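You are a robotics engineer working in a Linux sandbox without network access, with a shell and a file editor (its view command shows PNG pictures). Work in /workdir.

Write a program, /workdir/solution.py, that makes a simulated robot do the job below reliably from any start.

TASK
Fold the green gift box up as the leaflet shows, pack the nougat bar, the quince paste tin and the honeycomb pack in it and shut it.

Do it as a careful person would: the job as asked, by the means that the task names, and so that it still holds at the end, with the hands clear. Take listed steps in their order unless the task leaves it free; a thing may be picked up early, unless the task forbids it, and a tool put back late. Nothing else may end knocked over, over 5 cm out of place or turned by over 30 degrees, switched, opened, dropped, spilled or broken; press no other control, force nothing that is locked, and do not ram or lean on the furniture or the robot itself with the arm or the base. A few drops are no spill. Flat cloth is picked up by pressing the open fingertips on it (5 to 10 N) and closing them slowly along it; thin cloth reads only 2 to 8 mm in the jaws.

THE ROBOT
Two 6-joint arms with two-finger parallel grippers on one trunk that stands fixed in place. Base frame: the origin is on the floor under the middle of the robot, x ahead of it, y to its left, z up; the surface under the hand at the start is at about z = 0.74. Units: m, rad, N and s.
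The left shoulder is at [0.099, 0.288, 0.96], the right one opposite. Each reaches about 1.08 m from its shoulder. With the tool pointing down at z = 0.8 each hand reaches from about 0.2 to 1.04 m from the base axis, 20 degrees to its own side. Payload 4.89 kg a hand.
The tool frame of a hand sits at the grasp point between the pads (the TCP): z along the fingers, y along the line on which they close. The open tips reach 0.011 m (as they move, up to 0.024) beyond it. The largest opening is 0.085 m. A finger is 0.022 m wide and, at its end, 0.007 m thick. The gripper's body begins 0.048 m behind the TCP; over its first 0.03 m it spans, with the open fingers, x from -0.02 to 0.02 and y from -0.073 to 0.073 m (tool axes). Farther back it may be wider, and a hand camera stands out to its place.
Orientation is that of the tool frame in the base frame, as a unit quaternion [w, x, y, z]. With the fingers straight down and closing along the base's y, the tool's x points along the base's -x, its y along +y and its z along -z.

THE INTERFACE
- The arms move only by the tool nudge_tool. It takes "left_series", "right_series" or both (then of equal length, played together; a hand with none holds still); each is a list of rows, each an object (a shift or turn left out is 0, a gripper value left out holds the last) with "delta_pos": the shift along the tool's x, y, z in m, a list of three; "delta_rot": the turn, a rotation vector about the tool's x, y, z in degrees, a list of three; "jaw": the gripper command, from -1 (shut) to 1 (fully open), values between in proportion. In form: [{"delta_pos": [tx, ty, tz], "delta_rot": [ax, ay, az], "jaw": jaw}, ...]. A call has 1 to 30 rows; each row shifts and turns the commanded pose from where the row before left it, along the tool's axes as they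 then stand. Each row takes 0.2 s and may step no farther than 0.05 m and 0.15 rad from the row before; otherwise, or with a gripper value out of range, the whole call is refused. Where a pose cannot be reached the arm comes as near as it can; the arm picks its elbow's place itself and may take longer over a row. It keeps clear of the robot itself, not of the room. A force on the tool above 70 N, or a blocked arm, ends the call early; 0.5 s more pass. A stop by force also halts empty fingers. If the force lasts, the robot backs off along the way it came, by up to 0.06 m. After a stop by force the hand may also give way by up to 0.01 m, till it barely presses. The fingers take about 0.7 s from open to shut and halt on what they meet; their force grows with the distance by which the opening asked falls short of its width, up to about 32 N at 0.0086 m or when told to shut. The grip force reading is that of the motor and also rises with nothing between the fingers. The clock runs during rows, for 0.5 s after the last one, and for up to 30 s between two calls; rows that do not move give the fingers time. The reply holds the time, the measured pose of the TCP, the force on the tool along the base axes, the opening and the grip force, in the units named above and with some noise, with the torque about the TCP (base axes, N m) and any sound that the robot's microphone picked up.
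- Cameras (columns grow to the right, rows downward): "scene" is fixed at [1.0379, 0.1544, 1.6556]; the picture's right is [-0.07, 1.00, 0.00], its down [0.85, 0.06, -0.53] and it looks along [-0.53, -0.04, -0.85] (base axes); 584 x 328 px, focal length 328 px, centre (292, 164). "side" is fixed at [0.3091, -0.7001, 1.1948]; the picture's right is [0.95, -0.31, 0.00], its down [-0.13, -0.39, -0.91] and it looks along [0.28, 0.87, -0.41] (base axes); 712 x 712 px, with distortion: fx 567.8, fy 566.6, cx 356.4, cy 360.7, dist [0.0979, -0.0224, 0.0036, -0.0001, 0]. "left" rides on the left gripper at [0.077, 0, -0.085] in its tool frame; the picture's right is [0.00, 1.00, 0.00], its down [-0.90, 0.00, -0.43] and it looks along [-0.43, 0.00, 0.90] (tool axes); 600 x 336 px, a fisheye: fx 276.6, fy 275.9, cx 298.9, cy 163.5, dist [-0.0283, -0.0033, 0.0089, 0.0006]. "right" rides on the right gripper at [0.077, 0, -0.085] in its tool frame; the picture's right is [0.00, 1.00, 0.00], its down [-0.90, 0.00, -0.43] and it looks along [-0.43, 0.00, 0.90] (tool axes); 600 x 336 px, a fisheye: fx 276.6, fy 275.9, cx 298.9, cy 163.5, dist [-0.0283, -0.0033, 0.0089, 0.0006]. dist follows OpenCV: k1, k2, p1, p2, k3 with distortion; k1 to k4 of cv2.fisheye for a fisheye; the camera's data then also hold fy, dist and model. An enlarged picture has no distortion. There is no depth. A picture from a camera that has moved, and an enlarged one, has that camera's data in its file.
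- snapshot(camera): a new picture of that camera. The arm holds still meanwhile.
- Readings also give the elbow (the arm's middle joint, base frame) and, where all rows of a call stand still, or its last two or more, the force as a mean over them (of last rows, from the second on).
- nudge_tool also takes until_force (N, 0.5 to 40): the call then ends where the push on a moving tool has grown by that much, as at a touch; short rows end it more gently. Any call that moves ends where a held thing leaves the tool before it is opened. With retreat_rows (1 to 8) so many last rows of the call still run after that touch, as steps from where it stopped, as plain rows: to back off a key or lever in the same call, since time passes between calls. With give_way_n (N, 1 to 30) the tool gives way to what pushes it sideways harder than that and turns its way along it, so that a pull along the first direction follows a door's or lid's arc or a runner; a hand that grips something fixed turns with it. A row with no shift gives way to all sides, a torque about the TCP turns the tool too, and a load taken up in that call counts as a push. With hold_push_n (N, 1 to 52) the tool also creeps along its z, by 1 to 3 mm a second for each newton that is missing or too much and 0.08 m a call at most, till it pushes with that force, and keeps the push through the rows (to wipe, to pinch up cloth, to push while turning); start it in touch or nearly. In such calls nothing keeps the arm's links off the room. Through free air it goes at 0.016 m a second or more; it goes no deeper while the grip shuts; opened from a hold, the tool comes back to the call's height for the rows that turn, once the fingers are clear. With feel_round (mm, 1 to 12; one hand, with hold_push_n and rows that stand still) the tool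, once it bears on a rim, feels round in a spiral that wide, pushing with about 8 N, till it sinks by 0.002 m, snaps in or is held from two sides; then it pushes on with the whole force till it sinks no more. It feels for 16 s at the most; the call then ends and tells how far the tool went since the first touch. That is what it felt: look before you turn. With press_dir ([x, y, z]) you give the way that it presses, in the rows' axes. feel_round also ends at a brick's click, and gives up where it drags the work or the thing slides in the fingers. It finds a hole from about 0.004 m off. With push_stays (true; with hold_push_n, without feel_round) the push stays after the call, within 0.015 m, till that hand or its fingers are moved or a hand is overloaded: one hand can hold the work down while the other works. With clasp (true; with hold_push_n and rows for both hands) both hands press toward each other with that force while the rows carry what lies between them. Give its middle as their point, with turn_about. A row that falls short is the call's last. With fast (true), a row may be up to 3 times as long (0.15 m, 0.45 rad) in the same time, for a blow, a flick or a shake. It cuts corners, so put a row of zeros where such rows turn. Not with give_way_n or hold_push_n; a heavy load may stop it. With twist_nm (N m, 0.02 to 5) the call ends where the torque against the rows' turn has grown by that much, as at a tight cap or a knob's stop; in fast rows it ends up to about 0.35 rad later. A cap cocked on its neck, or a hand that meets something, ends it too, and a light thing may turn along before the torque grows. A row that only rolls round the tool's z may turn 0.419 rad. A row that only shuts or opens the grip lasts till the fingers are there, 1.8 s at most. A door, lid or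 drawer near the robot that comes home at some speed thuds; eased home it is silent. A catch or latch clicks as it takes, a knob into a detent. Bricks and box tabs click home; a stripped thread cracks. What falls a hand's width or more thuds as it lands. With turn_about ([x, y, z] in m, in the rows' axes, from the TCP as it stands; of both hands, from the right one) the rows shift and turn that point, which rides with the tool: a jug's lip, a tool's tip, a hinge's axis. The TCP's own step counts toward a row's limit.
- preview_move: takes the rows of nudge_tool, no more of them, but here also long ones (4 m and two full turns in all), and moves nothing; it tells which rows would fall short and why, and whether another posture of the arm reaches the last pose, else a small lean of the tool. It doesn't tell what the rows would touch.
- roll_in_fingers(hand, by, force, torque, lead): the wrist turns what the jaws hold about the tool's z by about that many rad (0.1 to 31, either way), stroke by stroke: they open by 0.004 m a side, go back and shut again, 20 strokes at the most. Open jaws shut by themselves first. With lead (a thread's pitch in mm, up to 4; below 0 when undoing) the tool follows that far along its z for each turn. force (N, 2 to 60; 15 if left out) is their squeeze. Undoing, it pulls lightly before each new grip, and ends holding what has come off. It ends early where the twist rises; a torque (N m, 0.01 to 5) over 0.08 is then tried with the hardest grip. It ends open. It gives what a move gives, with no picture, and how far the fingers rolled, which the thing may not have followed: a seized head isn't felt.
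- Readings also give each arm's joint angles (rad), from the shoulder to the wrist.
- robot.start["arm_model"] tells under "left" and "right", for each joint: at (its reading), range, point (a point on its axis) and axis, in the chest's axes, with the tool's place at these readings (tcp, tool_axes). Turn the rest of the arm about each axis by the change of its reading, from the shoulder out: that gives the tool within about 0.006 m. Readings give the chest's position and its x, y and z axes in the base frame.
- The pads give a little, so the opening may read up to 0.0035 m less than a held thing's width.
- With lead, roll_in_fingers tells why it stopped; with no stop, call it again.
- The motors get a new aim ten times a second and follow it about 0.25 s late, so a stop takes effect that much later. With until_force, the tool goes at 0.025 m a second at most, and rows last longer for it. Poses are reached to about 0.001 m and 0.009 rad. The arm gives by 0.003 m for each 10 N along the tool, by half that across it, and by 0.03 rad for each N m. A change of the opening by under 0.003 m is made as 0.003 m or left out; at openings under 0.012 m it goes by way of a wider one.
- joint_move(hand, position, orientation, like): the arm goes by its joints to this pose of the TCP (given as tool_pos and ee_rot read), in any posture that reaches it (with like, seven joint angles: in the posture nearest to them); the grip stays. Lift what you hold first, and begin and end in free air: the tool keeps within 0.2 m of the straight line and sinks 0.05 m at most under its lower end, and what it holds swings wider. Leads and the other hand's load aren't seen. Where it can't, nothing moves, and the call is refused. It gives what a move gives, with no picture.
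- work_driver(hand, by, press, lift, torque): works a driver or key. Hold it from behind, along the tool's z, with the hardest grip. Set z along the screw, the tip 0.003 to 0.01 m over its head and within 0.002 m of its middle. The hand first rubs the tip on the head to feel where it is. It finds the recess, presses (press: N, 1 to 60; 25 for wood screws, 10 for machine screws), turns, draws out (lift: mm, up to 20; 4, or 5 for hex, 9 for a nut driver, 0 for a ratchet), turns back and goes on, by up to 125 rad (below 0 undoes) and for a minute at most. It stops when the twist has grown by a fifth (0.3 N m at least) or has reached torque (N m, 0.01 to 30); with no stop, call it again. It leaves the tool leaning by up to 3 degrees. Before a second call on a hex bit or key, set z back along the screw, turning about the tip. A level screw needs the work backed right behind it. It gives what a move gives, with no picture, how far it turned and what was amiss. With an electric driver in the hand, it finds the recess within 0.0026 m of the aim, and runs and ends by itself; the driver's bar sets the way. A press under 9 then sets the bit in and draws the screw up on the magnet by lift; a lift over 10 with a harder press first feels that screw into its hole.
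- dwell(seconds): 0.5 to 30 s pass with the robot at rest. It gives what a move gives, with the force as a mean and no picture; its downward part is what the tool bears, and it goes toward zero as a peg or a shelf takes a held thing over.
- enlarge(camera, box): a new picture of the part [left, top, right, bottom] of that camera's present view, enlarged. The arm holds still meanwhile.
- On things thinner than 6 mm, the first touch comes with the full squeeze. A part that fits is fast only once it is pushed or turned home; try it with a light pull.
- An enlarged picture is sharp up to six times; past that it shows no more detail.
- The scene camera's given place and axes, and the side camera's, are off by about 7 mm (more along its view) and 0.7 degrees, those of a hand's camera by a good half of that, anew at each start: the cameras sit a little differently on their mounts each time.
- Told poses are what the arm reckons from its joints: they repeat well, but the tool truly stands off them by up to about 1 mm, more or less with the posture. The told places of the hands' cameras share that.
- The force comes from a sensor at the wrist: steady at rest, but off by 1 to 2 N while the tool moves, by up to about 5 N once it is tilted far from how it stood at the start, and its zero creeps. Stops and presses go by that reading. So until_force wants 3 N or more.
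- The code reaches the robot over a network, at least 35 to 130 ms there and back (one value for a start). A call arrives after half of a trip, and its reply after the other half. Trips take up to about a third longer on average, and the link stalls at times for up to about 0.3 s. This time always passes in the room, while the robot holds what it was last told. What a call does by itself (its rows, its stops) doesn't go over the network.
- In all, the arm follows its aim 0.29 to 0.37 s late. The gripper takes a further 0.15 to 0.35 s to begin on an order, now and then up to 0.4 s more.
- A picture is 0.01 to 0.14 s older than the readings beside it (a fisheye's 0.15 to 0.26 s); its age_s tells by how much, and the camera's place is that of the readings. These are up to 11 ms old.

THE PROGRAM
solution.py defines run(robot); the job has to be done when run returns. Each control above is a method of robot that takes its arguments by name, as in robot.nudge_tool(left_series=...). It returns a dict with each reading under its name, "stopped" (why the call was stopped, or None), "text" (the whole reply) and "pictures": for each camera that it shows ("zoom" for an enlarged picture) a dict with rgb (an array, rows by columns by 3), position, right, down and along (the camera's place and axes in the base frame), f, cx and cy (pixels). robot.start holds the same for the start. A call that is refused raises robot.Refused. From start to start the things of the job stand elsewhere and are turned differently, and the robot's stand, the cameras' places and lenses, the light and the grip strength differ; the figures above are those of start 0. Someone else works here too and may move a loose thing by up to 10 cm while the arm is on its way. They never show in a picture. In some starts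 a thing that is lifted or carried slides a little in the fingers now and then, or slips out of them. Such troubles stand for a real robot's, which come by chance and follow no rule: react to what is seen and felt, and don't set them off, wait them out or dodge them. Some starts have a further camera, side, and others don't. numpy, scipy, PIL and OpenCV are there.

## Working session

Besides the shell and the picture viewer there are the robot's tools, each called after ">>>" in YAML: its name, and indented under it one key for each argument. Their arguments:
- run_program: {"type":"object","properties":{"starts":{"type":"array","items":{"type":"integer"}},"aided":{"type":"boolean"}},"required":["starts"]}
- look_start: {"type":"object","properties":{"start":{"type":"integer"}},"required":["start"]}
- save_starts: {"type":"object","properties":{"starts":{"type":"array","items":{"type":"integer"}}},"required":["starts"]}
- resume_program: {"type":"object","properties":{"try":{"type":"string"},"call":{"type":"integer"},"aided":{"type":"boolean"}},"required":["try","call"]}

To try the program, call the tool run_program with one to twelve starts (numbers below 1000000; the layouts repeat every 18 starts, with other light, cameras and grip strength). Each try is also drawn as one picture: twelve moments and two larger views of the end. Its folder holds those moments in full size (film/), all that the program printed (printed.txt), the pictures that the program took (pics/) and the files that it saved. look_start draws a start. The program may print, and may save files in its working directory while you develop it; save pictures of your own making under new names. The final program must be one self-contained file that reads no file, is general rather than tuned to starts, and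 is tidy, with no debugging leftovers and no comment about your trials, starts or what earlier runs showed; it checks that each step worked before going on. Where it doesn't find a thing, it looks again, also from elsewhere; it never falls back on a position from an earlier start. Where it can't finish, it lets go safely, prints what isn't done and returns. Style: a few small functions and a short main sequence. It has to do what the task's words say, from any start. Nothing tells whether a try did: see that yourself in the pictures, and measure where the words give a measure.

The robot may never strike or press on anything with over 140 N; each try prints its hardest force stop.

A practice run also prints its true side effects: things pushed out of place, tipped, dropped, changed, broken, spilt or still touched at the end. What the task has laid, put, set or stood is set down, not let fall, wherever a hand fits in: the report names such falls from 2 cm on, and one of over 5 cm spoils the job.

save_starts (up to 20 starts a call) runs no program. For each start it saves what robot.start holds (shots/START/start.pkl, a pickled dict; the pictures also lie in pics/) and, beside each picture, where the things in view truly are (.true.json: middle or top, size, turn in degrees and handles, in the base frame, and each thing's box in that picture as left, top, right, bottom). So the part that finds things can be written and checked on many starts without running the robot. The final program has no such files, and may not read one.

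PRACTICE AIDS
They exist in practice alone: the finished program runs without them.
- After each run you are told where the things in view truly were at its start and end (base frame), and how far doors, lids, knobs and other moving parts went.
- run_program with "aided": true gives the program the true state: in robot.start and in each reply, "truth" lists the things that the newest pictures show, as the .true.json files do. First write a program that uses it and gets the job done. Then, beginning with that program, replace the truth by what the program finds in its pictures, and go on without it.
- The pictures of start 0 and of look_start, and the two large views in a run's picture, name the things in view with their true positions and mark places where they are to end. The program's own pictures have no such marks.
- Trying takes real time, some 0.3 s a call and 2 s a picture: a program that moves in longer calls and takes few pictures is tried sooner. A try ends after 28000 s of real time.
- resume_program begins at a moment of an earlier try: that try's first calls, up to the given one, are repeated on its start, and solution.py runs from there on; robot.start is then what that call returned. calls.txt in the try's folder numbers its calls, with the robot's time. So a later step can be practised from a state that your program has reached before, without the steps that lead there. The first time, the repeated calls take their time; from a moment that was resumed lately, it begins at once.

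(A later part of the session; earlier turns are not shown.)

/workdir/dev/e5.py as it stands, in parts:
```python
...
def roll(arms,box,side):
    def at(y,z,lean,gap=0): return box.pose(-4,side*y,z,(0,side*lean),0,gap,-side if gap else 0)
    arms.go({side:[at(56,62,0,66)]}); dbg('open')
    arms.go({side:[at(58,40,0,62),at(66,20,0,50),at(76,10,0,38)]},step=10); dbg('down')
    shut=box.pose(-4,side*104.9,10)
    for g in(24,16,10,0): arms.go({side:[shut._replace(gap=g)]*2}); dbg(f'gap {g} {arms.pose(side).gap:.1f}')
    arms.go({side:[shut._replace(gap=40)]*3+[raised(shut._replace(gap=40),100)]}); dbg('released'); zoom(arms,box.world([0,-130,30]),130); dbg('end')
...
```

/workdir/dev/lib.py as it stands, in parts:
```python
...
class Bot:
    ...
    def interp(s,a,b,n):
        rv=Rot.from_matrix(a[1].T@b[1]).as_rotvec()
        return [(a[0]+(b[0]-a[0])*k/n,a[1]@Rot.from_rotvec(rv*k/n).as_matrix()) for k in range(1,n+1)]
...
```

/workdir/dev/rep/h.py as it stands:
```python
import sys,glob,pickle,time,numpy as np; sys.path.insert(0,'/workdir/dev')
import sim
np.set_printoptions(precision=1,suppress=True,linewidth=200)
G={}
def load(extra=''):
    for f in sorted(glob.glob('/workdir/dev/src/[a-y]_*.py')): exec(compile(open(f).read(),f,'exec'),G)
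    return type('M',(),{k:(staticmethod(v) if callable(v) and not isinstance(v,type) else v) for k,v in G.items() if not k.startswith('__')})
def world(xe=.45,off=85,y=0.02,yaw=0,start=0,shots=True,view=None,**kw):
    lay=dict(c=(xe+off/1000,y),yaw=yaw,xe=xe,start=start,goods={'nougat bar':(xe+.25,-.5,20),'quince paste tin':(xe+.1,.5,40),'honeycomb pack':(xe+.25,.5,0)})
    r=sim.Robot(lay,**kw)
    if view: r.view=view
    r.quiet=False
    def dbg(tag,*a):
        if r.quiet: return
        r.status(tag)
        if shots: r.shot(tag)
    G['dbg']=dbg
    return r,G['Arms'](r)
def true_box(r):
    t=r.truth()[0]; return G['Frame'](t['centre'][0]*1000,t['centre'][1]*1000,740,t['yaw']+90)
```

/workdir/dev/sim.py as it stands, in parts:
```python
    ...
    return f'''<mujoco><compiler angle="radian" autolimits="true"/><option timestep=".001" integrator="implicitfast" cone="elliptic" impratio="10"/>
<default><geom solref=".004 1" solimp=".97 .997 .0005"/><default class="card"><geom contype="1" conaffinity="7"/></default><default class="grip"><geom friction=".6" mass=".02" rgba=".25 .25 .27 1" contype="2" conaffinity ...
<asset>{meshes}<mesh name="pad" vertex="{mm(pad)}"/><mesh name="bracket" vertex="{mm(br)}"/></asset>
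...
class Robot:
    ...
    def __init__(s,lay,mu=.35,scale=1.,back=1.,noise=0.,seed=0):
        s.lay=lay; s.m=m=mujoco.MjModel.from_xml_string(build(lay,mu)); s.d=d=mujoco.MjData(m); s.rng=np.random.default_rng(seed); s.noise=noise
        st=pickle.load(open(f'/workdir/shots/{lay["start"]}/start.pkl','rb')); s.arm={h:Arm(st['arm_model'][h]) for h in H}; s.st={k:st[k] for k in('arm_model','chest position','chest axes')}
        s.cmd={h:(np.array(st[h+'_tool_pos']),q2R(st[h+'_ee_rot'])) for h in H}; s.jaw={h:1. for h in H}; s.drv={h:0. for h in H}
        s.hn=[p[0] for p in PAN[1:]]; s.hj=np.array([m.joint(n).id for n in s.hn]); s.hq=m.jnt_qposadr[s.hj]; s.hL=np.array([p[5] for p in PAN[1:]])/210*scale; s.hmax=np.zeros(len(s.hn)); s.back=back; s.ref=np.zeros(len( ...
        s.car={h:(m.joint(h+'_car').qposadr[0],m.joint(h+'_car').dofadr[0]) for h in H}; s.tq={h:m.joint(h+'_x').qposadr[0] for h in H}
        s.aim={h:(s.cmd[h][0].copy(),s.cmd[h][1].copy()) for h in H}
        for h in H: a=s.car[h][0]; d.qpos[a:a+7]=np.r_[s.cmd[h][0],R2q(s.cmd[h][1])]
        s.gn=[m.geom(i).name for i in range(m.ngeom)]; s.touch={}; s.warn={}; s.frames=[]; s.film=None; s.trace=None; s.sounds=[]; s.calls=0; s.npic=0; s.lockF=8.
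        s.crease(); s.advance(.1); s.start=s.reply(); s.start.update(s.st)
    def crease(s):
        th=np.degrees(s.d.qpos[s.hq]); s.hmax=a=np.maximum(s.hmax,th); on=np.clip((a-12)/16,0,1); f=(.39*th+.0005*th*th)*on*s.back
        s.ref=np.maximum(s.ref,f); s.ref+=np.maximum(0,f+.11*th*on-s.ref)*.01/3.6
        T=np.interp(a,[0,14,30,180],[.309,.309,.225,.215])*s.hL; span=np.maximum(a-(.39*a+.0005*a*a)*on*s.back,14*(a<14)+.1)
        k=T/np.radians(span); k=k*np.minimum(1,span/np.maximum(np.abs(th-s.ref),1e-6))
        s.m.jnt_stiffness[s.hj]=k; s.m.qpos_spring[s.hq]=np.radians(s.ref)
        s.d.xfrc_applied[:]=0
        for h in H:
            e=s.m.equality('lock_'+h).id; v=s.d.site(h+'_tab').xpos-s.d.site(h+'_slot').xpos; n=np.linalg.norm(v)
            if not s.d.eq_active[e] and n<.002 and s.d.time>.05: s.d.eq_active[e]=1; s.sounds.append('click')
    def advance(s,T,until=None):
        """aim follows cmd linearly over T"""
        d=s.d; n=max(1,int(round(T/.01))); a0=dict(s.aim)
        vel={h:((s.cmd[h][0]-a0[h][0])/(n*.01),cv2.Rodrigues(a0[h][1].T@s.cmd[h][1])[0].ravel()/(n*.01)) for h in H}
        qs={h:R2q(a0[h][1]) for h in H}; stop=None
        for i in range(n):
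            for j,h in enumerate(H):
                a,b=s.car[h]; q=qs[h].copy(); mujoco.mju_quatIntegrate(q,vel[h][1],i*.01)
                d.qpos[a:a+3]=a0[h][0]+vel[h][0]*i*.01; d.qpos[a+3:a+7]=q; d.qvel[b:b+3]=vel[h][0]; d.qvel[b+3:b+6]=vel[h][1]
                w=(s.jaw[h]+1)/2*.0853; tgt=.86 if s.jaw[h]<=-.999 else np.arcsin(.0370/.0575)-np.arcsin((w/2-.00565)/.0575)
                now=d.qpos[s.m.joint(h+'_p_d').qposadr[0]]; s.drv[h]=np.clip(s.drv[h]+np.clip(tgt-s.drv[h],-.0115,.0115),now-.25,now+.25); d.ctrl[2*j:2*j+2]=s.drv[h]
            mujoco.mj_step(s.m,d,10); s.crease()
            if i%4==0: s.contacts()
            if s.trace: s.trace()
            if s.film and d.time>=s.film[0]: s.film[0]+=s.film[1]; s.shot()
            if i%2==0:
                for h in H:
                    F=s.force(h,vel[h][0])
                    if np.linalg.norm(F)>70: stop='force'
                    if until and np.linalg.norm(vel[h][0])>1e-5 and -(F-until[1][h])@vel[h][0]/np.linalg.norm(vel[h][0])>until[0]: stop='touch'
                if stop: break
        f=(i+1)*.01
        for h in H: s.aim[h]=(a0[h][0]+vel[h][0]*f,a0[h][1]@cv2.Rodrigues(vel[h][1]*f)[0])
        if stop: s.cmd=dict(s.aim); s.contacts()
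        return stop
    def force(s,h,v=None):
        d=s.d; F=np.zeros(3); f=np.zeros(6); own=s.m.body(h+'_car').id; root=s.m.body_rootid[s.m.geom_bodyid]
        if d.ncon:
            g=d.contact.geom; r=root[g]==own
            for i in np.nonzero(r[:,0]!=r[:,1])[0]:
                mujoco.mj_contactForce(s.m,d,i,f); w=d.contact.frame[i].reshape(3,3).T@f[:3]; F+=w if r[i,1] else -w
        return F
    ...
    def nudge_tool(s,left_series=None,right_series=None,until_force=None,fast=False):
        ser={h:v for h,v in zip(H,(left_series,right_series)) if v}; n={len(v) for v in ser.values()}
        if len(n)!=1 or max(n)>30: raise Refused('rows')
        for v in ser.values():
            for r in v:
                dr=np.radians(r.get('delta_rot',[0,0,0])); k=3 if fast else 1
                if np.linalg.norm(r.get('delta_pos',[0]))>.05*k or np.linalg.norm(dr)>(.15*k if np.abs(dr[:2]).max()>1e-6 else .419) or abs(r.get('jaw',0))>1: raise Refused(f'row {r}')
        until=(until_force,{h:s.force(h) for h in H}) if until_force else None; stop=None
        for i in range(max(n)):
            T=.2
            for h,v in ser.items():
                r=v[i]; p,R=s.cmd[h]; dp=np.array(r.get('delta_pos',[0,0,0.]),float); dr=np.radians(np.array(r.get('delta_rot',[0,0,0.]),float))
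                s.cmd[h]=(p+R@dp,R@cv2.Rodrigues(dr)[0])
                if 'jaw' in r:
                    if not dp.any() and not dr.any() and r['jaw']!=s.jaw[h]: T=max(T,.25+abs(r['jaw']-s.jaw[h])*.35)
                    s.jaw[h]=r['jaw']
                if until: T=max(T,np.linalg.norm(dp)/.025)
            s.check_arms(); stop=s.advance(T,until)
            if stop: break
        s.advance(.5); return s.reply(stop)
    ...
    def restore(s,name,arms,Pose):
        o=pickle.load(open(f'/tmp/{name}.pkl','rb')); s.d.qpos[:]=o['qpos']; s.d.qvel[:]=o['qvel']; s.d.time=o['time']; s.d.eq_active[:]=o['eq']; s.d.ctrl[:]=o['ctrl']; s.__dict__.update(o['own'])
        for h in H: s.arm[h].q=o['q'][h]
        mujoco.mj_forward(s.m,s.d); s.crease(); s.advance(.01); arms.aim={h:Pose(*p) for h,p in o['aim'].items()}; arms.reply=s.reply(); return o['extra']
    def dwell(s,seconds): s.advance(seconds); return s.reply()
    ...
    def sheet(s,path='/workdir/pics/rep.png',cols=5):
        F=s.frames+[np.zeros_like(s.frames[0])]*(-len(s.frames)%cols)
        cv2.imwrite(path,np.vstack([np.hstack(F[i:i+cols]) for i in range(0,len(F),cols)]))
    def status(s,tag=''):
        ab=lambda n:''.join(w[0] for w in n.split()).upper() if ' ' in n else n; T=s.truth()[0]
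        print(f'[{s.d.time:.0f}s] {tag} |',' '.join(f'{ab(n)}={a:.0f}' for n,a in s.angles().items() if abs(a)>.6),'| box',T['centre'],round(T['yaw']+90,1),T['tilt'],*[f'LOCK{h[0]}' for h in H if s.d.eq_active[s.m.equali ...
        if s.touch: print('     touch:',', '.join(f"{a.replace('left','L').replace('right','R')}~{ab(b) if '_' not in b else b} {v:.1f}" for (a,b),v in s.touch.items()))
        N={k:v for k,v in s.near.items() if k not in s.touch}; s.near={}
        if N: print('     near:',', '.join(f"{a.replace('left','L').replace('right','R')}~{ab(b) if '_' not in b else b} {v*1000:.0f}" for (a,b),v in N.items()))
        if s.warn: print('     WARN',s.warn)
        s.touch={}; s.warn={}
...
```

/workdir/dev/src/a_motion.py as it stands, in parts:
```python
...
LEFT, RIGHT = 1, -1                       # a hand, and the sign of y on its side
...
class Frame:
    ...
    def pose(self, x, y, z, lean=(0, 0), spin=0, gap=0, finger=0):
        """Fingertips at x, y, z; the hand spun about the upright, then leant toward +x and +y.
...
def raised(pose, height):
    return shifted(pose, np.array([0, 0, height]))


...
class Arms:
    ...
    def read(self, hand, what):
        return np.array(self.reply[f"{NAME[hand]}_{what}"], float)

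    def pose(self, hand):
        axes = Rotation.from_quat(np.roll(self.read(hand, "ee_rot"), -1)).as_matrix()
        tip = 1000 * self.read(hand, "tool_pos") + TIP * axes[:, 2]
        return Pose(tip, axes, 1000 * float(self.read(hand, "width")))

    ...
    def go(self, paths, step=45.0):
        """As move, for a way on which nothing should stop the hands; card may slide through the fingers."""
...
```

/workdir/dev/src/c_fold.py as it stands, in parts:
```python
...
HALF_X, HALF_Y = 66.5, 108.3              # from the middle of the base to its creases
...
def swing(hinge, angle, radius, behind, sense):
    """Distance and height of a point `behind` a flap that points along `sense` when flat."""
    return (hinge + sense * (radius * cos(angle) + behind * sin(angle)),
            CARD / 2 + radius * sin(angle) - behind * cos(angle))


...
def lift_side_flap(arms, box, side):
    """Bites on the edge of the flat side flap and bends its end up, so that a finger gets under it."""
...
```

View /workdir/pics/leaf.png

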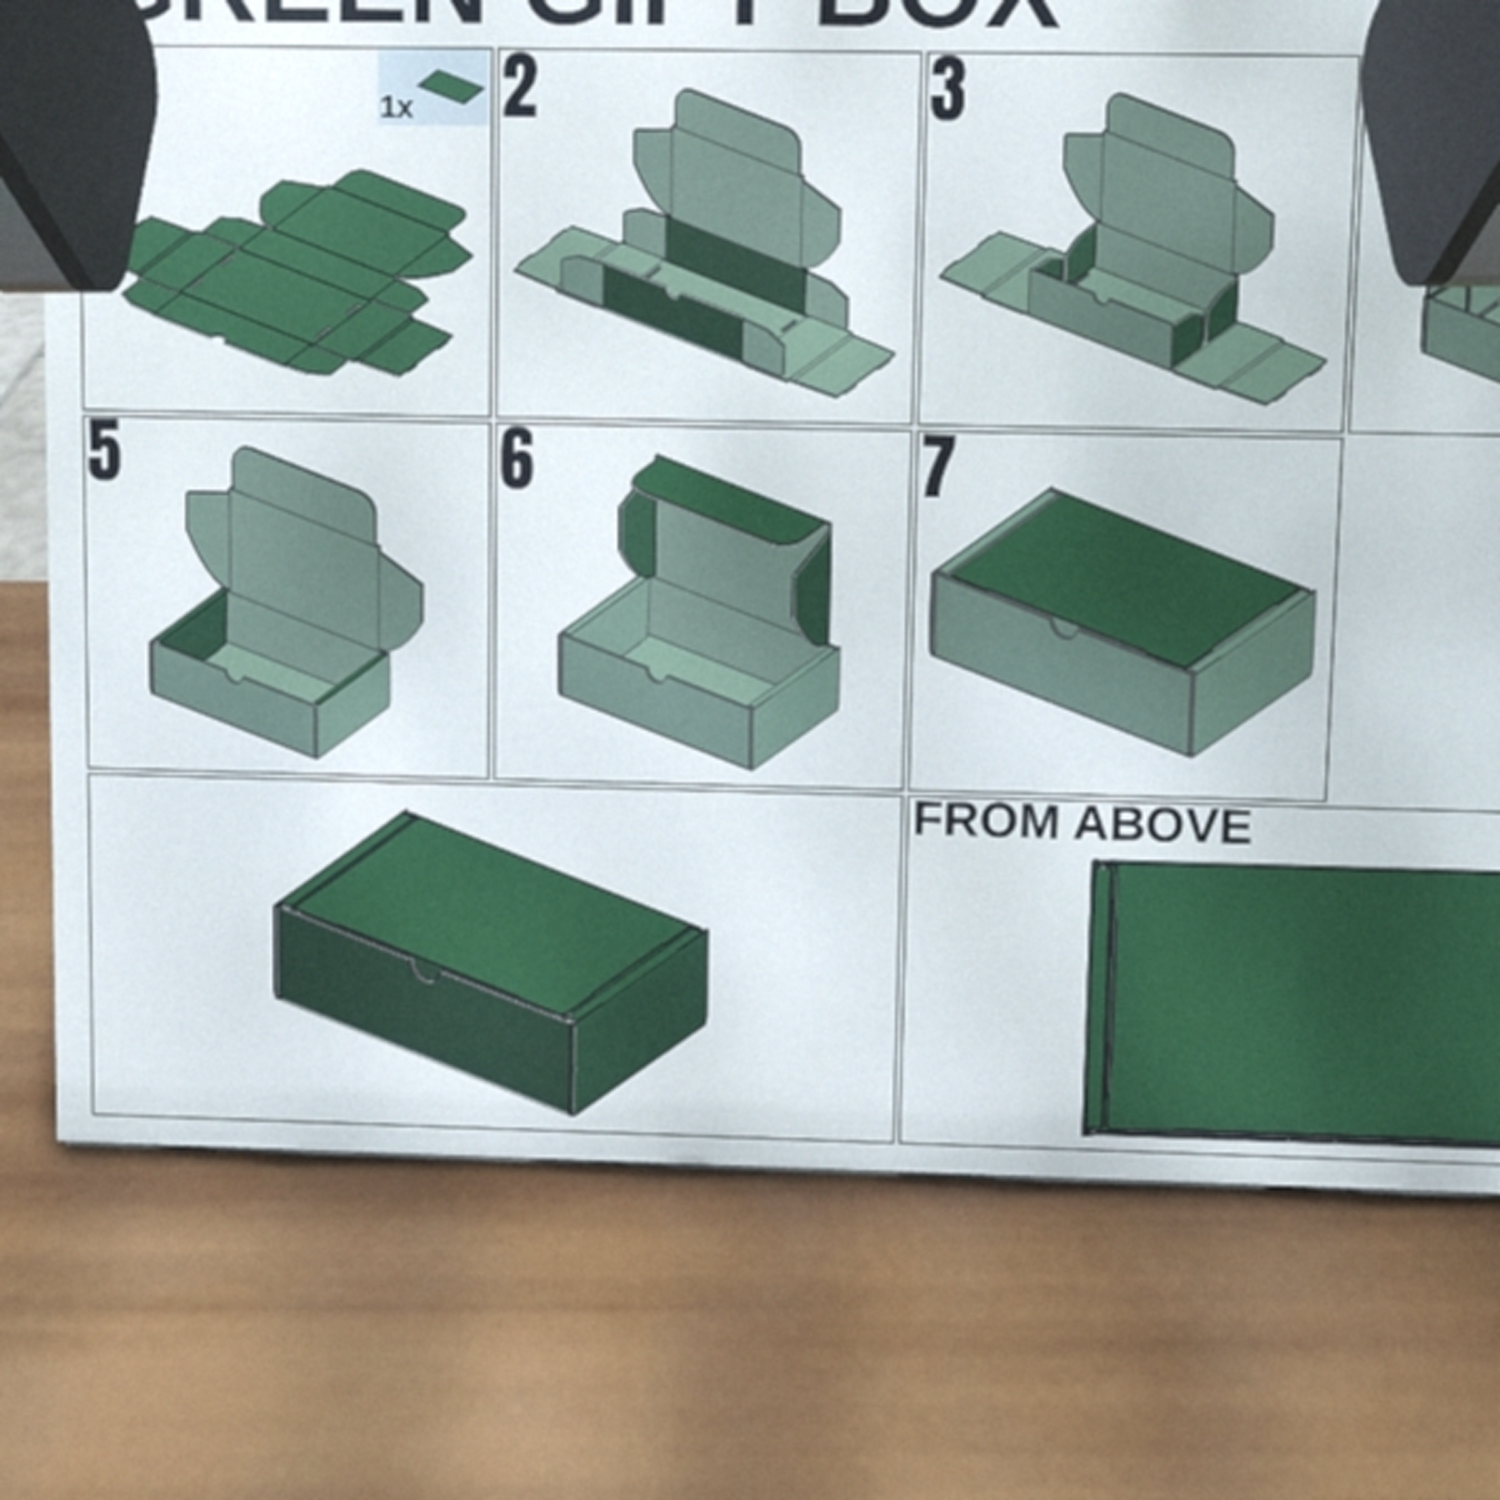

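```bash
cd /workdir && grep '^\[' runs/010_start11/printed.txt | cut -c1-220; python3 - <<'E'
import json
t=json.load(open('shots/11/pics/000_scene.true.json'))
for x in t['things'][:16]: print(x)
E
```

```text
[0s] start |  | [0.626, -0.046, 0.741] -3.0 0 L [0. 0. 0.] R [0. 0. 0.]
[9s] lifted | BW=66 FW=5 | [0.667, -0.049, 0.803] -3.0 67 L [-2.6  3.5 19. ] R [-1.5  1.9 -0.6]
[15s] held | BW=24 FW=1 | [0.625, -0.047, 0.741] -3.0 0 L [-6.   7.  25.2] R [0.2 1.5 0.7]
[24s] over | BW=24 FW=153 LFE=-51 RFE=-51 | [0.63, -0.05, 0.741] -1.0 0 L [ 3.4  1.8 21.7] R [-4.9  2.  14.5]
[26s] released | BW=24 FW=87 LFE=-24 RFE=-24 | [0.63, -0.05, 0.741] -1.0 0 L [ 2.8  2.3 22.1] R [0.2 1.2 0.7]
[34s] under | BW=24 FW=87 LFE=-24 | [0.628, -0.051, 0.742] 0.0 0 L [-2.8  5.8 18.1] R [-1.9 -0.2  0.3]
[38s] on wall | BW=130 LBE=-1 LFE=-24 lid=1 | [0.628, -0.051, 0.741] -1.0 0 L [-3.9  5.  18.9] R [-0.2  0.   1.4]
[45s] over | BW=151 LBE=-38 LFE=-24 lid=1 RBE=-38 | [0.625, -0.052, 0.741] -2.0 0 L [-2.3  2.6 17.8] R [ 5.3 -2.5 17.8]
[50s] released | BW=85 FW=87 LBE=-16 LFE=-24 RBE=-16 | [0.624, -0.052, 0.742] -2.0 0 L [-2.6  2.  17.7] R [-1.2  0.3  0.1]
[66s] ear | BW=85 FW=84 LBE=-16 LFE=152 lid=1 RBE=-16 RFE=-24 | [0.624, -0.052, 0.741] -2.0 0 L [ 1.4 -0.2  1.9] R [-5.8 -2.7 20.1]
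[69s] released | BW=85 FW=84 LBE=-16 LFE=87 lid=1 RBE=-16 RFE=-24 | [0.624, -0.052, 0.741] -2.0 0 L [ 0.4 -0.4  0.7] R [-5.4 -2.9 19.5]
[78s] ear | BW=80 FW=84 LBE=150 LFE=87 RBE=-16 RFE=-24 | [0.624, -0.052, 0.741] -2.0 0 L [-0.5  0.7  1.4] R [-5.4 -2.4 19.9]
[81s] released | BW=80 FW=84 LBE=86 LFE=87 RBE=-16 RFE=-24 | [0.624, -0.052, 0.741] -2.0 0 L [ 0.1 -0.6  1.2] R [-5.4 -2.5 20.3]
[98s] ear | BW=80 FW=83 LBE=86 LFE=87 lid=1 RBE=-16 RFE=153 | [0.625, -0.052, 0.741] -2.0 0 L [-4.1  2.2 19.3] R [-0.2 -1.2  0. ]
[100s] released | BW=80 FW=83 LBE=86 LFE=87 lid=1 RBE=-16 RFE=88 | [0.625, -0.052, 0.741] -2.0 0 L [-3.8  2.3 18.9] R [-0.9  0.6 -0.2]
[110s] ear | BW=76 FW=83 LBE=86 LFE=87 RBE=149 RFE=88 | [0.625, -0.052, 0.741] -2.0 0 L [-3.7  1.8 19.2] R [-2.8 -0.4  0.5]
[112s] released | BW=76 FW=83 LBE=86 LFE=87 RBE=85 RFE=88 | [0.625, -0.052, 0.741] -2.0 0 L [-3.6  2.5 18.9] R [-1.7  0.5 -0.6]
[118s] bite | BW=76 FW=83 LBE=86 LFE=87 lid=1 RBE=85 RFE=88 | [0.626, -0.051, 0.741] -2.0 0 L [-3.7  3.9 18.7] R [ -0.5 -11.2   2.3]
[120s] lifted | BW=76 FW=83 LBE=86 LFE=87 lid=1 RBE=85 RFE=88 RIW=50 RWT=12 | [0.626, -0.05, 0.741] -2.0 0 L [-3.6  4.7 18.9] R [-1.7 -5.8  7. ]
[127s] upright | BW=76 FW=83 LBE=86 LFE=87 RBE=85 RFE=87 RIW=48 ROW=59 RWT=13 | [0.626, -0.048, 0.741] -2.0 0 L [-2.7  6.7 19.7] R [-0.6 -1.3  0.4]
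[131s] open | BW=76 FW=83 LBE=86 LFE=87 RBE=87 RFE=88 RIW=25 ROW=80 RWT=3 | [0.626, -0.048, 0.741] -2.0 0 L [-2.7  6.5 19.5] R [-1.6 -0.6  0.3]
[132s] level | BW=76 FW=83 LBE=86 LFE=87 RBE=88 RFE=89 RIW=36 ROW=85 RWT=4 | [0.626, -0.048, 0.741] -2.0 0 L [-2.4  6.1 18.7] R [-3.  -1.9  8.8]
[133s] 120 | BW=76 FW=83 LBE=86 LFE=87 RBE=87 RFE=88 RIW=53 ROW=82 RWT=4 | [0.626, -0.048, 0.741] -2.0 0 L [-1.8  5.9 18.1] R [-4.  -4.1 16.1]
[135s] 150 | BW=76 FW=83 LBE=86 LFE=87 RBE=86 RFE=88 RIW=65 ROW=76 RWT=12 | [0.626, -0.048, 0.741] -2.0 0 L [-1.8  5.9 18.9] R [-3.1 -2.7 14.3]
[136s] shut gap 60.0 | BW=76 FW=83 LBE=86 LFE=87 RBE=85 RFE=88 RIW=71 ROW=69 RWT=13 | [0.626, -0.048, 0.741] -2.0 0 L [-1.9  6.2 18.9] R [-1.9 -3.4 13.4]
[137s] pressed 4 gap 61.6 | BW=76 FW=83 LBE=86 LFE=87 RBE=85 RFE=88 RIW=75 ROW=69 RWT=13 | [0.626, -0.048, 0.741] -2.0 0 L [-1.8  6.2 19. ] R [-3.5 -3.8 13.5]
[139s] pressed 8 gap 64.4 | BW=76 FW=83 LBE=86 LFE=87 RBE=85 RFE=88 RIW=80 ROW=68 RWT=13 | [0.626, -0.048, 0.741] -2.0 0 L [-1.8  6.4 18.9] R [-3.3 -3.2 11. ]
[140s] pressed 14 gap 67.2 | BW=76 FW=83 LBE=86 LFE=87 RBE=85 RFE=88 RIW=92 ROW=66 RWT=9 | [0.626, -0.048, 0.741] -2.0 0 L [-2.3  6.3 19.2] R [-1.  -2.5  7.8]
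[147s] OFF right[ 0.3 -0.7  7.4]t: 146.7
[147s] opened | BW=76 FW=83 LBE=86 LFE=87 RBE=85 RFE=88 RIW=88 ROW=68 RWT=9 | [0.626, -0.048, 0.741] -2.0 0 L [-2.2  6.1 19.1] R [-0.1 -1.3  4.6]
[148s] SLID | BW=76 FW=83 LBE=86 LFE=87 RBE=85 RFE=88 RIW=56 ROW=60 RWT=4 | [0.626, -0.049, 0.741] -2.0 0 L [-1.5  0.8  4.6] R [-0.4  0.  -0.3]
[149s] released | BW=76 FW=83 LBE=86 LFE=87 RBE=85 RFE=88 RIW=55 ROW=57 RWT=4 | [0.626, -0.049, 0.741] -2.0 0 L [-0.4 -0.3  2.5] R [-0.5  0.5 -0.6]
{'name': 'green gift box', 'centre': [0.626, -0.046, 0.741], 'size': [0.216, 0.133, 0.003], 'yaw': -93.0, 'tilt': 0, 'foot_top_z': [0.74, 0.743], 'box': [238, 138, 284, 184]}
{'name': 'nougat bar', 'centre': [0.827, -0.458, 0.749], 'size': [0.15, 0.052, 0.018], 'yaw': 80.0, 'tilt': 0, 'foot_top_z': [0.74, 0.758], 'box': [343, 237, 373, 301]}
{'name': 'green gift box inside', 'top': [0.63, -0.046, 0.743], 'size': [0.172, 0.106], 'yaw': -93.0}
{'name': 'quince paste tin', 'centre': [0.624, 0.261, 0.749], 'size': [0.095, 0.055, 0.018], 'yaw': -112.0, 'tilt': 0, 'foot_top_z': [0.74, 0.758], 'box': [247, 98, 268, 116]}
{'name': 'honeycomb pack', 'centre': [0.767, 0.214, 0.749], 'size': [0.085, 0.055, 0.018], 'yaw': -3.0, 'tilt': 0, 'foot_top_z': [0.74, 0.758], 'box': [285, 105, 308, 117]}
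{'name': 'green gift box left inner wall', 'centre': [0.636, 0.166, 0.741], 'handles': [[0.638, 0.19, 0.741]], 'moves': 'turns', 'axis': [1.0, -0.05, 0.0], 'pivot': [0.635, 0.134, 0.741], 'now': 0.0, 'shut_open': [90.0, 0.0], 'box': [244, 116, 280, 127]}
{'name': 'green gift box left wall top', 'centre': [0.635, 0.131, 0.741], 'moves': 'turns', 'axis': [1.0, -0.05, 0.0], 'pivot': [0.635, 0.127, 0.741], 'now': 0.0, 'shut_open': [90.0, 0.0], 'box': [244, 126, 280, 128]}
{'name': 'green gift box left outer wall', 'centre': [0.633, 0.095, 0.741], 'moves': 'turns', 'axis': [1.0, -0.05, 0.0], 'pivot': [0.631, 0.062, 0.741], 'now': 0.0, 'shut_open': [90.0, 0.0], 'box': [242, 127, 282, 140]}
{'name': 'green gift box right inner wall', 'centre': [0.616, -0.258, 0.741], 'handles': [[0.615, -0.282, 0.741]], 'moves': 'turns', 'axis': [-1.0, 0.05, 0.0], 'pivot': [0.618, -0.226, 0.741], 'now': 0.0, 'shut_open': [90.0, 0.0], 'box': [237, 200, 284, 222]}
{'name': 'green gift box left front ear', 'centre': [0.535, 0.093, 0.741], 'handles': [[0.54, 0.118, 0.741]], 'moves': 'turns', 'axis': [1.0, -0.05, 0.0], 'pivot': [0.532, 0.064, 0.741], 'now': -0.0, 'shut_open': [90.0, 0.0], 'box': [228, 130, 242, 141]}
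{'name': 'green gift box right wall top', 'centre': [0.618, -0.223, 0.741], 'moves': 'turns', 'axis': [-1.0, 0.05, 0.0], 'pivot': [0.618, -0.219, 0.741], 'now': 0.0, 'shut_open': [90.0, 0.0], 'box': [238, 199, 284, 202]}
{'name': 'green gift box left back ear', 'centre': [0.73, 0.084, 0.741], 'handles': [[0.727, 0.109, 0.741]], 'moves': 'turns', 'axis': [1.0, -0.05, 0.0], 'pivot': [0.731, 0.054, 0.741], 'now': 0.0, 'shut_open': [90.0, 0.0], 'box': [282, 128, 300, 139]}
{'name': 'green gift box right front ear', 'centre': [0.522, -0.176, 0.741], 'handles': [[0.525, -0.201, 0.741]], 'moves': 'turns', 'axis': [-1.0, 0.05, 0.0], 'pivot': [0.521, -0.146, 0.741], 'now': -0.0, 'shut_open': [90.0, 0.0], 'box': [216, 184, 237, 201]}
{'name': 'green gift box right outer wall', 'centre': [0.619, -0.187, 0.741], 'moves': 'turns', 'axis': [-1.0, 0.05, 0.0], 'pivot': [0.621, -0.154, 0.741], 'now': 0.0, 'shut_open': [90.0, 0.0], 'box': [236, 182, 285, 202]}
{'name': 'green gift box right back ear', 'centre': [0.717, -0.185, 0.741], 'handles': [[0.712, -0.21, 0.741]], 'moves': 'turns', 'axis': [-1.0, 0.05, 0.0], 'pivot': [0.721, -0.156, 0.741], 'now': 0.0, 'shut_open': [90.0, 0.0], 'box': [285, 180, 306, 197]}
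{'name': 'green gift box left lid wing', 'centre': [0.83, 0.066, 0.741], 'handles': [[0.845, 0.089, 0.741]], 'moves': 'turns', 'axis': [1.0, -0.05, 0.0], 'pivot': [0.825, 0.041, 0.741], 'now': 0.0, 'shut_open': [90.0, 0.0], 'box': [302, 128, 337, 139]}
```

```bash
cd /workdir && python3 - <<'E'
s=open('dev/sim.py').read()
s=s.replace("w=(s.jaw[h]+1)/2*.0853; tgt=.86 if s.jaw[h]<=-.999 else","Q=s.jq.setdefault(h,[]); Q.append(s.jaw[h]); J=Q[0]; del Q[:-s.lag]\n                w=(J+1)/2*.0853; tgt=.86 if J<=-.999 else")
s=s.replace("s.lockF=8.","s.lockF=8.; s.jq={}; s.lag=28; s.lockd=.002")
s=s.replace("n<.002 and","n<s.lockd and")
s=s.replace("T=max(T,.25+abs(r['jaw']-s.jaw[h])*.35)","T=max(T,.25+s.lag*.01+abs(r['jaw']-s.jaw[h])*.35)")
s=s.replace("mujoco.mj_forward(s.m,s.d); s.crease(); s.advance(.01); arms.aim","s.jq={}; mujoco.mj_forward(s.m,s.d); s.crease(); s.advance(.01); arms.aim")
s=s.replace('friction=".6" mass=".02"','friction=".5" mass=".02"')
open('dev/sim.py','w').write(s)
E
cat > dev/roll.py <<'E'
def lever(box, angle, y=-73):
    x, z = swing(HALF_X, angle, 212, np.interp(angle, [0, 90, 130], [36, 16, 12]), 1)
    return box.pose(x, y, max(z, 12), (0, -np.interp(angle, [30, 90, 130], [52, 42, 25])))
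def nudge_lid(arms, box, to=100):
    arms.go({RIGHT: [box.pose(110, -235, 150, (0, -38)), lever(box, 64, -170), lever(box, 64)]})
    arms.go({RIGHT: [lever(box, a) for a in (76, 88, to)]}, step=25); dbg('nudged')
    arms.go({RIGHT: [lever(box, a) for a in (88, 76)] + [lever(box, 72, -170), box.pose(60, -250, 150, (0, -30))]}); dbg('left')
def roll3(arms, box, side, X=-5):
    def at(y, z, lean, gap=0):
        return box.pose(X, side * y, z, (0, side * lean), 0, gap, -side if gap else 0)
    arms.go({side: [at(275, 45, 45), at(262, 12, 45)] + [at(*p) for p in ((232, 14, 45), (212, 45, 45), (185, 75, 45), (150, 95, 45), (110, 104, 42), (75, 102, 35), (62, 90, 25), (59, 77, 20))]}, step=20)
    dbg('pass 1')
    arms.go({side: [at(*p) for p in ((64, 100, 25), (110, 118, 35), (175, 112, 40))] + [at(172, 108, 40, 62)]}, step=30)
    dbg('open')
    arms.go({side: [at(*p, 62) for p in ((140, 103, 40), (105, 106, 40), (72, 103, 40))]}, step=14); dbg('upright')
    arms.go({side: [at(*p) for p in ((61, 90, 31, 58), (57, 74, 20, 54))]}, step=6); dbg('level')
    arms.go({side: [at(65, 52, 8, 43.5)]}, step=4); dbg('120')
    arms.go({side: [at(80, 37, 0, 28)]}, step=4); dbg('150')
    shut = box.pose(X, side * 104.9, 34)
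    arms.go({side: [shut._replace(gap=20), shut._replace(gap=13)]}, step=4); dbg(f'nearly {arms.pose(side).gap:.1f}')
    arms.go({side: [shut]}); dbg(f'shut gap {arms.pose(side).gap:.1f}')
    return shut
E
cat > dev/rep/t5.py <<'E'
from h import *
M=load(); exec(open('/workdir/dev/roll.py').read(),G); r,arms=world(xe=.45,off=94,view=[(-.4,-.10,.05,0,-.10,0,34)]); B=lambda:true_box(r); L,R=1,-1
r.restore('c0.45_4',arms,M.Pose); r.status('start')
try:
    G['nudge_lid'](arms,B())
    r.quiet=True; M.lift_side_flap(arms,B(),R); r.quiet=False
    G['roll3'](arms,B(),R)
finally: r.sheet(cols=6)
E
ls /tmp/c0* ; cd dev/rep; time python3 t5.py
```

```text
/tmp/c0.35_1.pkl
/tmp/c0.35_2.pkl
/tmp/c0.35_3.pkl
/tmp/c0.35_4.pkl
/tmp/c0.35_5.pkl
/tmp/c0.45_1.pkl
/tmp/c0.45_2.pkl
/tmp/c0.45_3.pkl
/tmp/c0.45_4.pkl
/tmp/c0.45_5.pkl
/tmp/c0.55_1.pkl
/tmp/c0.55_2.pkl
/tmp/c0.55_3.pkl
/tmp/c0.55_4.pkl
/tmp/c0.55_5.pkl
[97s] start | FW=81 BW=80 LFE=85 LBE=85 RFE=88 RBE=87 | box [0.5385, 0.0168, 0.7415] -1.1 0.0
     touch: L_pad~box 25.3
[101s] nudged | FW=81 BW=92 lid=11 LFE=85 LBE=85 RFE=87 RBE=86 | box [0.5384, 0.0165, 0.7415] -1.1 0.0
     touch: L_pad~box 27.8, R_pad~TF 1.6
     near: R_link~TF 4, R_knuckle~TF 2
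[104s] left | FW=81 BW=85 LFE=85 LBE=84 RFE=87 RBE=86 | box [0.5384, 0.0165, 0.7415] -1.1 0.0
     touch: L_pad~box 25.4, R_pad~TF 1.2
     near: L_back~lid 5, R_link~TF 6, R_knuckle~TF 3
[119s] pass 1 | FW=80 BW=82 LFE=84 LBE=83 RFE=91 RBE=92 ROW=90 RWT=11 RIW=78 | box [0.5384, 0.0193, 0.7414] -0.9 0.0
     touch: L_pad~box 25.4, R_pad~table 9.5, R_pad~RIW 15.3, R_bracket~RIW 14.7
[121s] open | FW=80 BW=82 LFE=84 LBE=83 RFE=89 RBE=87 ROW=47 RWT=1 RIW=38 | box [0.5384, 0.0191, 0.7415] -0.9 0.0
     touch: L_pad~box 25.4, R_pad~RIW 2.9
[123s] upright | FW=80 BW=82 LFE=84 LBE=83 RFE=89 RBE=89 ROW=89 RWT=4 RIW=50 | box [0.5383, 0.0193, 0.7415] -0.9 0.0
     touch: L_pad~box 25.4, R_pad~RIW 1.3
[125s] level | FW=80 BW=81 LFE=84 LBE=83 RFE=90 RBE=90 ROW=90 RWT=10 RIW=81 | box [0.5382, 0.0191, 0.7414] -0.9 0.0
     touch: L_pad~box 25.4, R_pad~RIW 3.1
[126s] 120 | FW=80 BW=81 LFE=83 LBE=83 RFE=89 RBE=89 ROW=88 RWT=10 RIW=111 | box [0.5382, 0.0191, 0.7414] -0.9 0.0
     touch: L_pad~box 25.4, R_pad~RIW 3.2, R_pad~ROW 4.5
[127s] 150 | FW=81 BW=82 LFE=83 LBE=83 RFE=90 RBE=90 ROW=90 RWT=11 RIW=137 | box [0.5383, 0.0189, 0.7415] -0.9 0.0
     touch: L_pad~box 27.2, R_pad~ROW 3.9, R_pad~RIW 5.7
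     near: L_coupler~right_p_knuckle 15, L_driver~right_p_coupler 14, L_coupler~right_p_coupler 14, R_link~RWT 7
[129s] nearly 12.7 | FW=82 BW=82 LFE=83 LBE=83 RFE=90 RBE=90 ROW=90 RWT=47 RIW=127 | box [0.5383, 0.0179, 0.7415] -1.0 0.0
     touch: L_pad~box 25.7, R_pad~ROW 5.4, R_pad~RIW 12.0
     near: L_driver~right_p_coupler 13, L_coupler~right_p_coupler 14, R_link~RWT 5, R_link~RIW 6
[130s] shut gap 8.8 | FW=82 BW=82 LFE=83 LBE=83 RFE=90 RBE=90 ROW=90 RWT=53 RIW=126 | box [0.5383, 0.0181, 0.7415] -1.0 0.0
     touch: L_pad~box 26.4, R_pad~ROW 30.9, R_pad~RIW 37.2
     near: R_link~RWT 6, R_link~RIW 6, R_link~ROW 7
real	0m6.511s
user	0m6.022s
sys	0m0.133s
```

View /workdir/pics/rep.png

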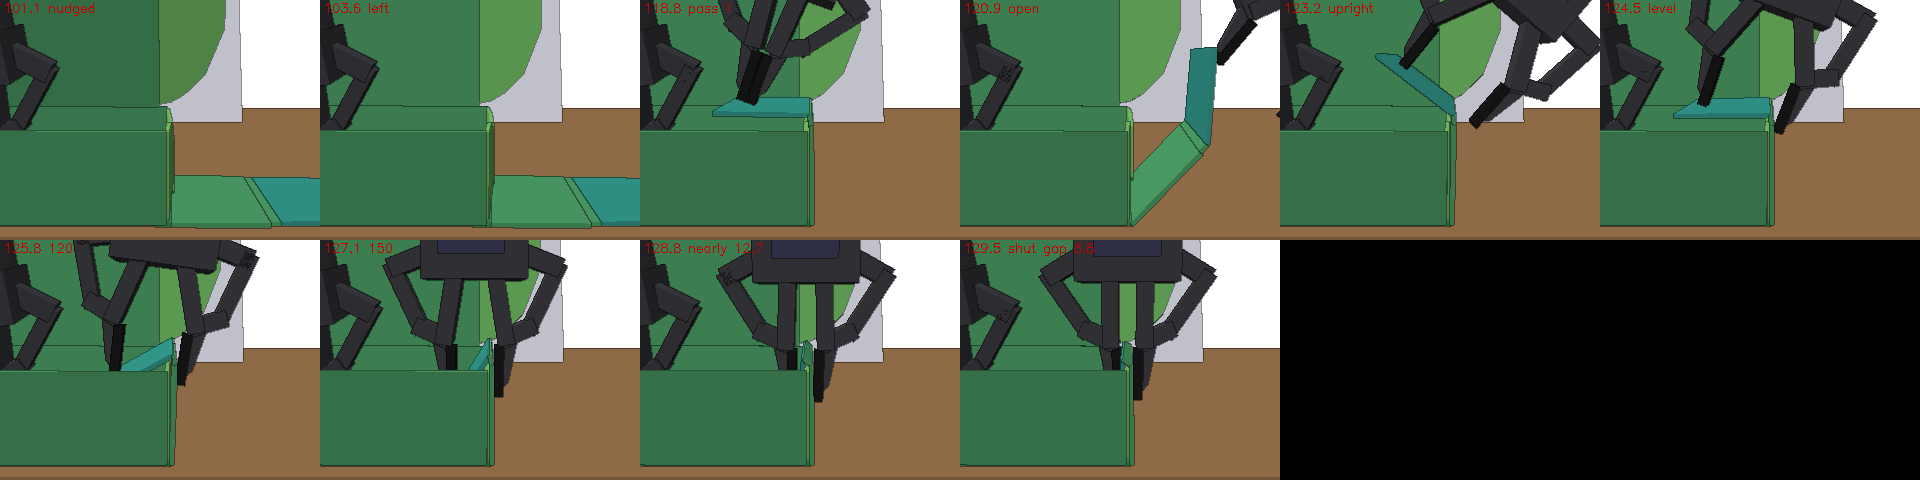

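```bash
cd /workdir && python3 - <<'E'
s=open('dev/roll.py').read()
s=s.replace("(110, 118, 35), (175, 112, 40))] + [at(172, 108, 40, 62)]","(110, 122, 35), (188, 122, 40))] + [at(182, 112, 40, 62)]")
s+='''
def top_press(arms, box, side, shut, X=-42, lean=(-14, 48)):
    def at(y, z): return box.pose(X, side * y, z, (lean[0], -side * lean[1]))
    arms.go({side: [shut._replace(gap=11.5)], -side: [raised(arms.aim[-side], 60), at(20, 100), at(104, 90)]}); dbg('above')
    for z in (76, 73, 70, 67, 64, 61, 58):
        arms.go({-side: [at(104, z)]}, step=3); dbg(f'top {z} gap {arms.pose(side).gap:.1f}')
        if arms.force(-side)[2] > 40: break
    arms.go({-side: [at(104, 90), at(0, 120)]}); dbg('off')
'''
open('dev/roll.py','w').write(s)
s=open('dev/rep/t5.py').read()
s=s.replace("    G['roll3'](arms,B(),R)","    b=B(); sh=G['roll3'](arms,b,R,5); G['top_press'](arms,b,R,sh)")
open('dev/rep/t5.py','w').write(s)
E
cd dev/rep; python3 t5.py | tail -42
```

```text
[123s] upright | FW=80 BW=82 LFE=84 LBE=83 RFE=89 RBE=89 ROW=89 RWT=4 RIW=50 | box [0.5384, 0.0194, 0.7415] -1.0 0.0
     touch: L_pad~box 25.4, R_pad~RIW 1.3
[125s] level | FW=80 BW=81 LFE=84 LBE=83 RFE=90 RBE=90 ROW=90 RWT=10 RIW=81 | box [0.5383, 0.0192, 0.7414] -0.9 0.0
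     touch: L_pad~box 25.4, R_pad~RIW 3.1
[126s] 120 | FW=80 BW=81 LFE=83 LBE=83 RFE=89 RBE=89 ROW=88 RWT=10 RIW=111 | box [0.5383, 0.0193, 0.7414] -1.0 0.0
     touch: L_pad~box 25.3, R_pad~RIW 3.2, R_pad~ROW 4.5
[127s] 150 | FW=81 BW=81 LFE=83 LBE=83 RFE=90 RBE=90 ROW=90 RWT=11 RIW=137 | box [0.5384, 0.0191, 0.7415] -1.0 0.0
     touch: L_pad~box 25.4, R_pad~RIW 5.9, R_pad~ROW 2.7
     near: L_coupler~right_p_knuckle 15, L_driver~right_p_coupler 15, L_coupler~right_p_coupler 15, R_link~RWT 7
[129s] nearly 12.5 | FW=82 BW=82 LFE=83 LBE=83 RFE=90 RBE=90 ROW=90 RWT=48 RIW=127 | box [0.5383, 0.0183, 0.7415] -1.2 0.0
     touch: L_pad~box 25.7, R_pad~ROW 3.5, R_pad~RIW 11.9
     near: L_driver~right_p_coupler 14, L_coupler~right_p_coupler 15, R_link~RWT 5, R_link~RIW 6
[130s] shut gap 8.8 | FW=82 BW=82 LFE=83 LBE=83 RFE=90 RBE=90 ROW=90 RWT=53 RIW=126 | box [0.5383, 0.0184, 0.7415] -1.1 0.0
     touch: L_pad~box 26.6, R_pad~RIW 37.9, R_pad~ROW 33.4
     near: R_link~RWT 6, R_link~RIW 6, R_link~ROW 7
[133s] above | FW=82 BW=82 LFE=83 LBE=83 RFE=90 RBE=90 ROW=90 RWT=53 RIW=123 | box [0.5372, 0.0167, 0.7415] -0.2 0.0
     touch: L_pad~box 13.2, R_pad~ROW 31.5, R_pad~RIW 31.1, L_knuckle~right_cam 6.0
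     near: R_link~RWT 4, R_link~RIW 3, R_knuckle~RWT 7, R_knuckle~RIW 6, R_link~ROW 7, L_driver~right_p_coupler 16, L_coupler~right_p_coupler 14
[135s] top 76 gap 11.3 | FW=82 BW=83 LFE=83 LBE=83 RFE=90 RBE=90 ROW=90 RWT=53 RIW=123 | box [0.5378, 0.017, 0.7415] -0.5 0.0
     touch: R_pad~ROW 5.0, R_pad~RIW 4.6, L_knuckle~right_cam 8.1, L_coupler~right_cam 7.8, L_pad~RIW 1.2
     near: L_link~right_palm 7, L_knuckle~right_palm 12, L_driver~right_cam 8, L_link~right_cam 16, R_link~RIW 4, R_knuckle~RIW 8, R_link~ROW 7, R_link~RWT 6, L_coupler~right_stalk 15
[135s] top 73 gap 11.6 | FW=82 BW=83 LFE=83 LBE=82 RFE=90 RBE=90 ROW=90 RWT=54 RIW=123 | box [0.5377, 0.0169, 0.7421] -0.4 0.3
     touch: R_pad~ROW 6.0, L_pad~RIW 6.2, R_pad~RIW 3.8, L_coupler~right_cam 3.0
     near: L_palm~right_palm 15, L_link~right_palm 8, L_driver~right_cam 7, L_coupler~right_stalk 15, L_knuckle~right_palm 14, L_knuckle~right_cam 10, R_link~RWT 6, R_link~RIW 5, R_link~ROW 7
[136s] top 70 gap 11.3 | FW=82 BW=83 LFE=83 LBE=82 RFE=90 RBE=90 ROW=90 RWT=57 RIW=121 | box [0.5365, 0.0176, 0.7433] 0.3 1.0
     touch: R_pad~ROW 6.5, L_pad~RIW 18.0, R_pad~RIW 3.8, L_coupler~right_cam 1.0
     near: L_palm~right_palm 14, L_driver~right_cam 7, L_coupler~right_stalk 14, L_link~right_palm 9, L_knuckle~right_palm 15, L_knuckle~right_cam 12, R_link~RWT 6, R_link~RIW 5, R_link~ROW 6
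[137s] top 67 gap 11.2 | FW=82 BW=82 LFE=83 LBE=82 RFE=90 RBE=90 ROW=90 RWT=65 RIW=115 | box [0.5339, 0.0188, 0.7455] 1.6 2.2
     touch: R_pad~ROW 6.0, L_pad~RIW 23.0, R_pad~RIW 2.5
     near: L_palm~right_palm 14, L_driver~right_cam 7, L_coupler~right_cam 0, L_coupler~right_stalk 15, L_link~right_palm 10, L_knuckle~right_cam 13, R_link~RWT 6, R_link~RIW 5, R_link~ROW 7, R_knuckle~ROW 8
[138s] top 64 gap 11.8 | FW=82 BW=82 LFE=83 LBE=82 RFE=90 RBE=90 ROW=90 RWT=67 RIW=113 | box [0.5324, 0.0193, 0.7475] 2.4 3.2
     touch: R_pad~ROW 8.2, L_pad~RIW 18.2, R_pad~RIW 4.2
     near: L_palm~right_palm 14, L_driver~right_cam 8, L_link~right_palm 11, L_knuckle~right_palm 16, R_link~RWT 5, R_link~RIW 5, R_link~ROW 7, R_knuckle~ROW 8, R_knuckle~RWT 8
[138s] top 61 gap 12.4 | FW=82 BW=82 LFE=83 LBE=82 RFE=90 RBE=90 ROW=90 RWT=60 RIW=120 | box [0.5252, 0.0169, 0.744] 6.4 1.3
     touch: R_pad~ROW 10.8, L_pad~RIW 19.5, R_pad~RIW 5.9
     near: L_palm~right_palm 15, L_driver~right_cam 9, L_coupler~right_cam 3, L_link~right_palm 12, R_link~RWT 5, R_link~RIW 5, R_link~ROW 6, R_knuckle~ROW 8, R_knuckle~RWT 8
[139s] top 58 gap 12.4 | FW=82 BW=82 LFE=83 LBE=82 RFE=90 RBE=90 ROW=90 RWT=58 RIW=121 | box [0.5249, 0.0168, 0.744] 6.6 1.3
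     touch: R_pad~ROW 10.2, L_pad~RIW 5.0, R_pad~RIW 6.0
     near: L_palm~right_palm 13, L_back~right_p_driver 16, L_driver~right_cam 6, L_coupler~right_cam 2, L_coupler~right_stalk 16, L_link~right_palm 14, R_link~RWT 5, R_link~RIW 4, R_knuckle~RIW 7, R_link~ROW 7, R_knuckle~ROW 8, R_knuckle~RWT 8
[140s] off | FW=82 BW=82 LFE=83 LBE=82 RFE=90 RBE=90 ROW=90 RWT=57 RIW=121 | box [0.5384, 0.0177, 0.7415] -1.0 0.0
     touch: R_pad~ROW 13.0, R_pad~RIW 6.5, L_pad~RIW 8.4
     near: L_palm~right_palm 13, L_back~right_p_driver 14, L_driver~right_cam 6, L_coupler~right_cam -0, L_link~right_palm 7, R_link~RWT 5, R_link~RIW 4, R_knuckle~RIW 7, R_link~ROW 6, R_knuckle~ROW 8, L_knuckle~right_palm 12, L_coupler~right_stalk 15, L_knuckle~right_cam 2
```

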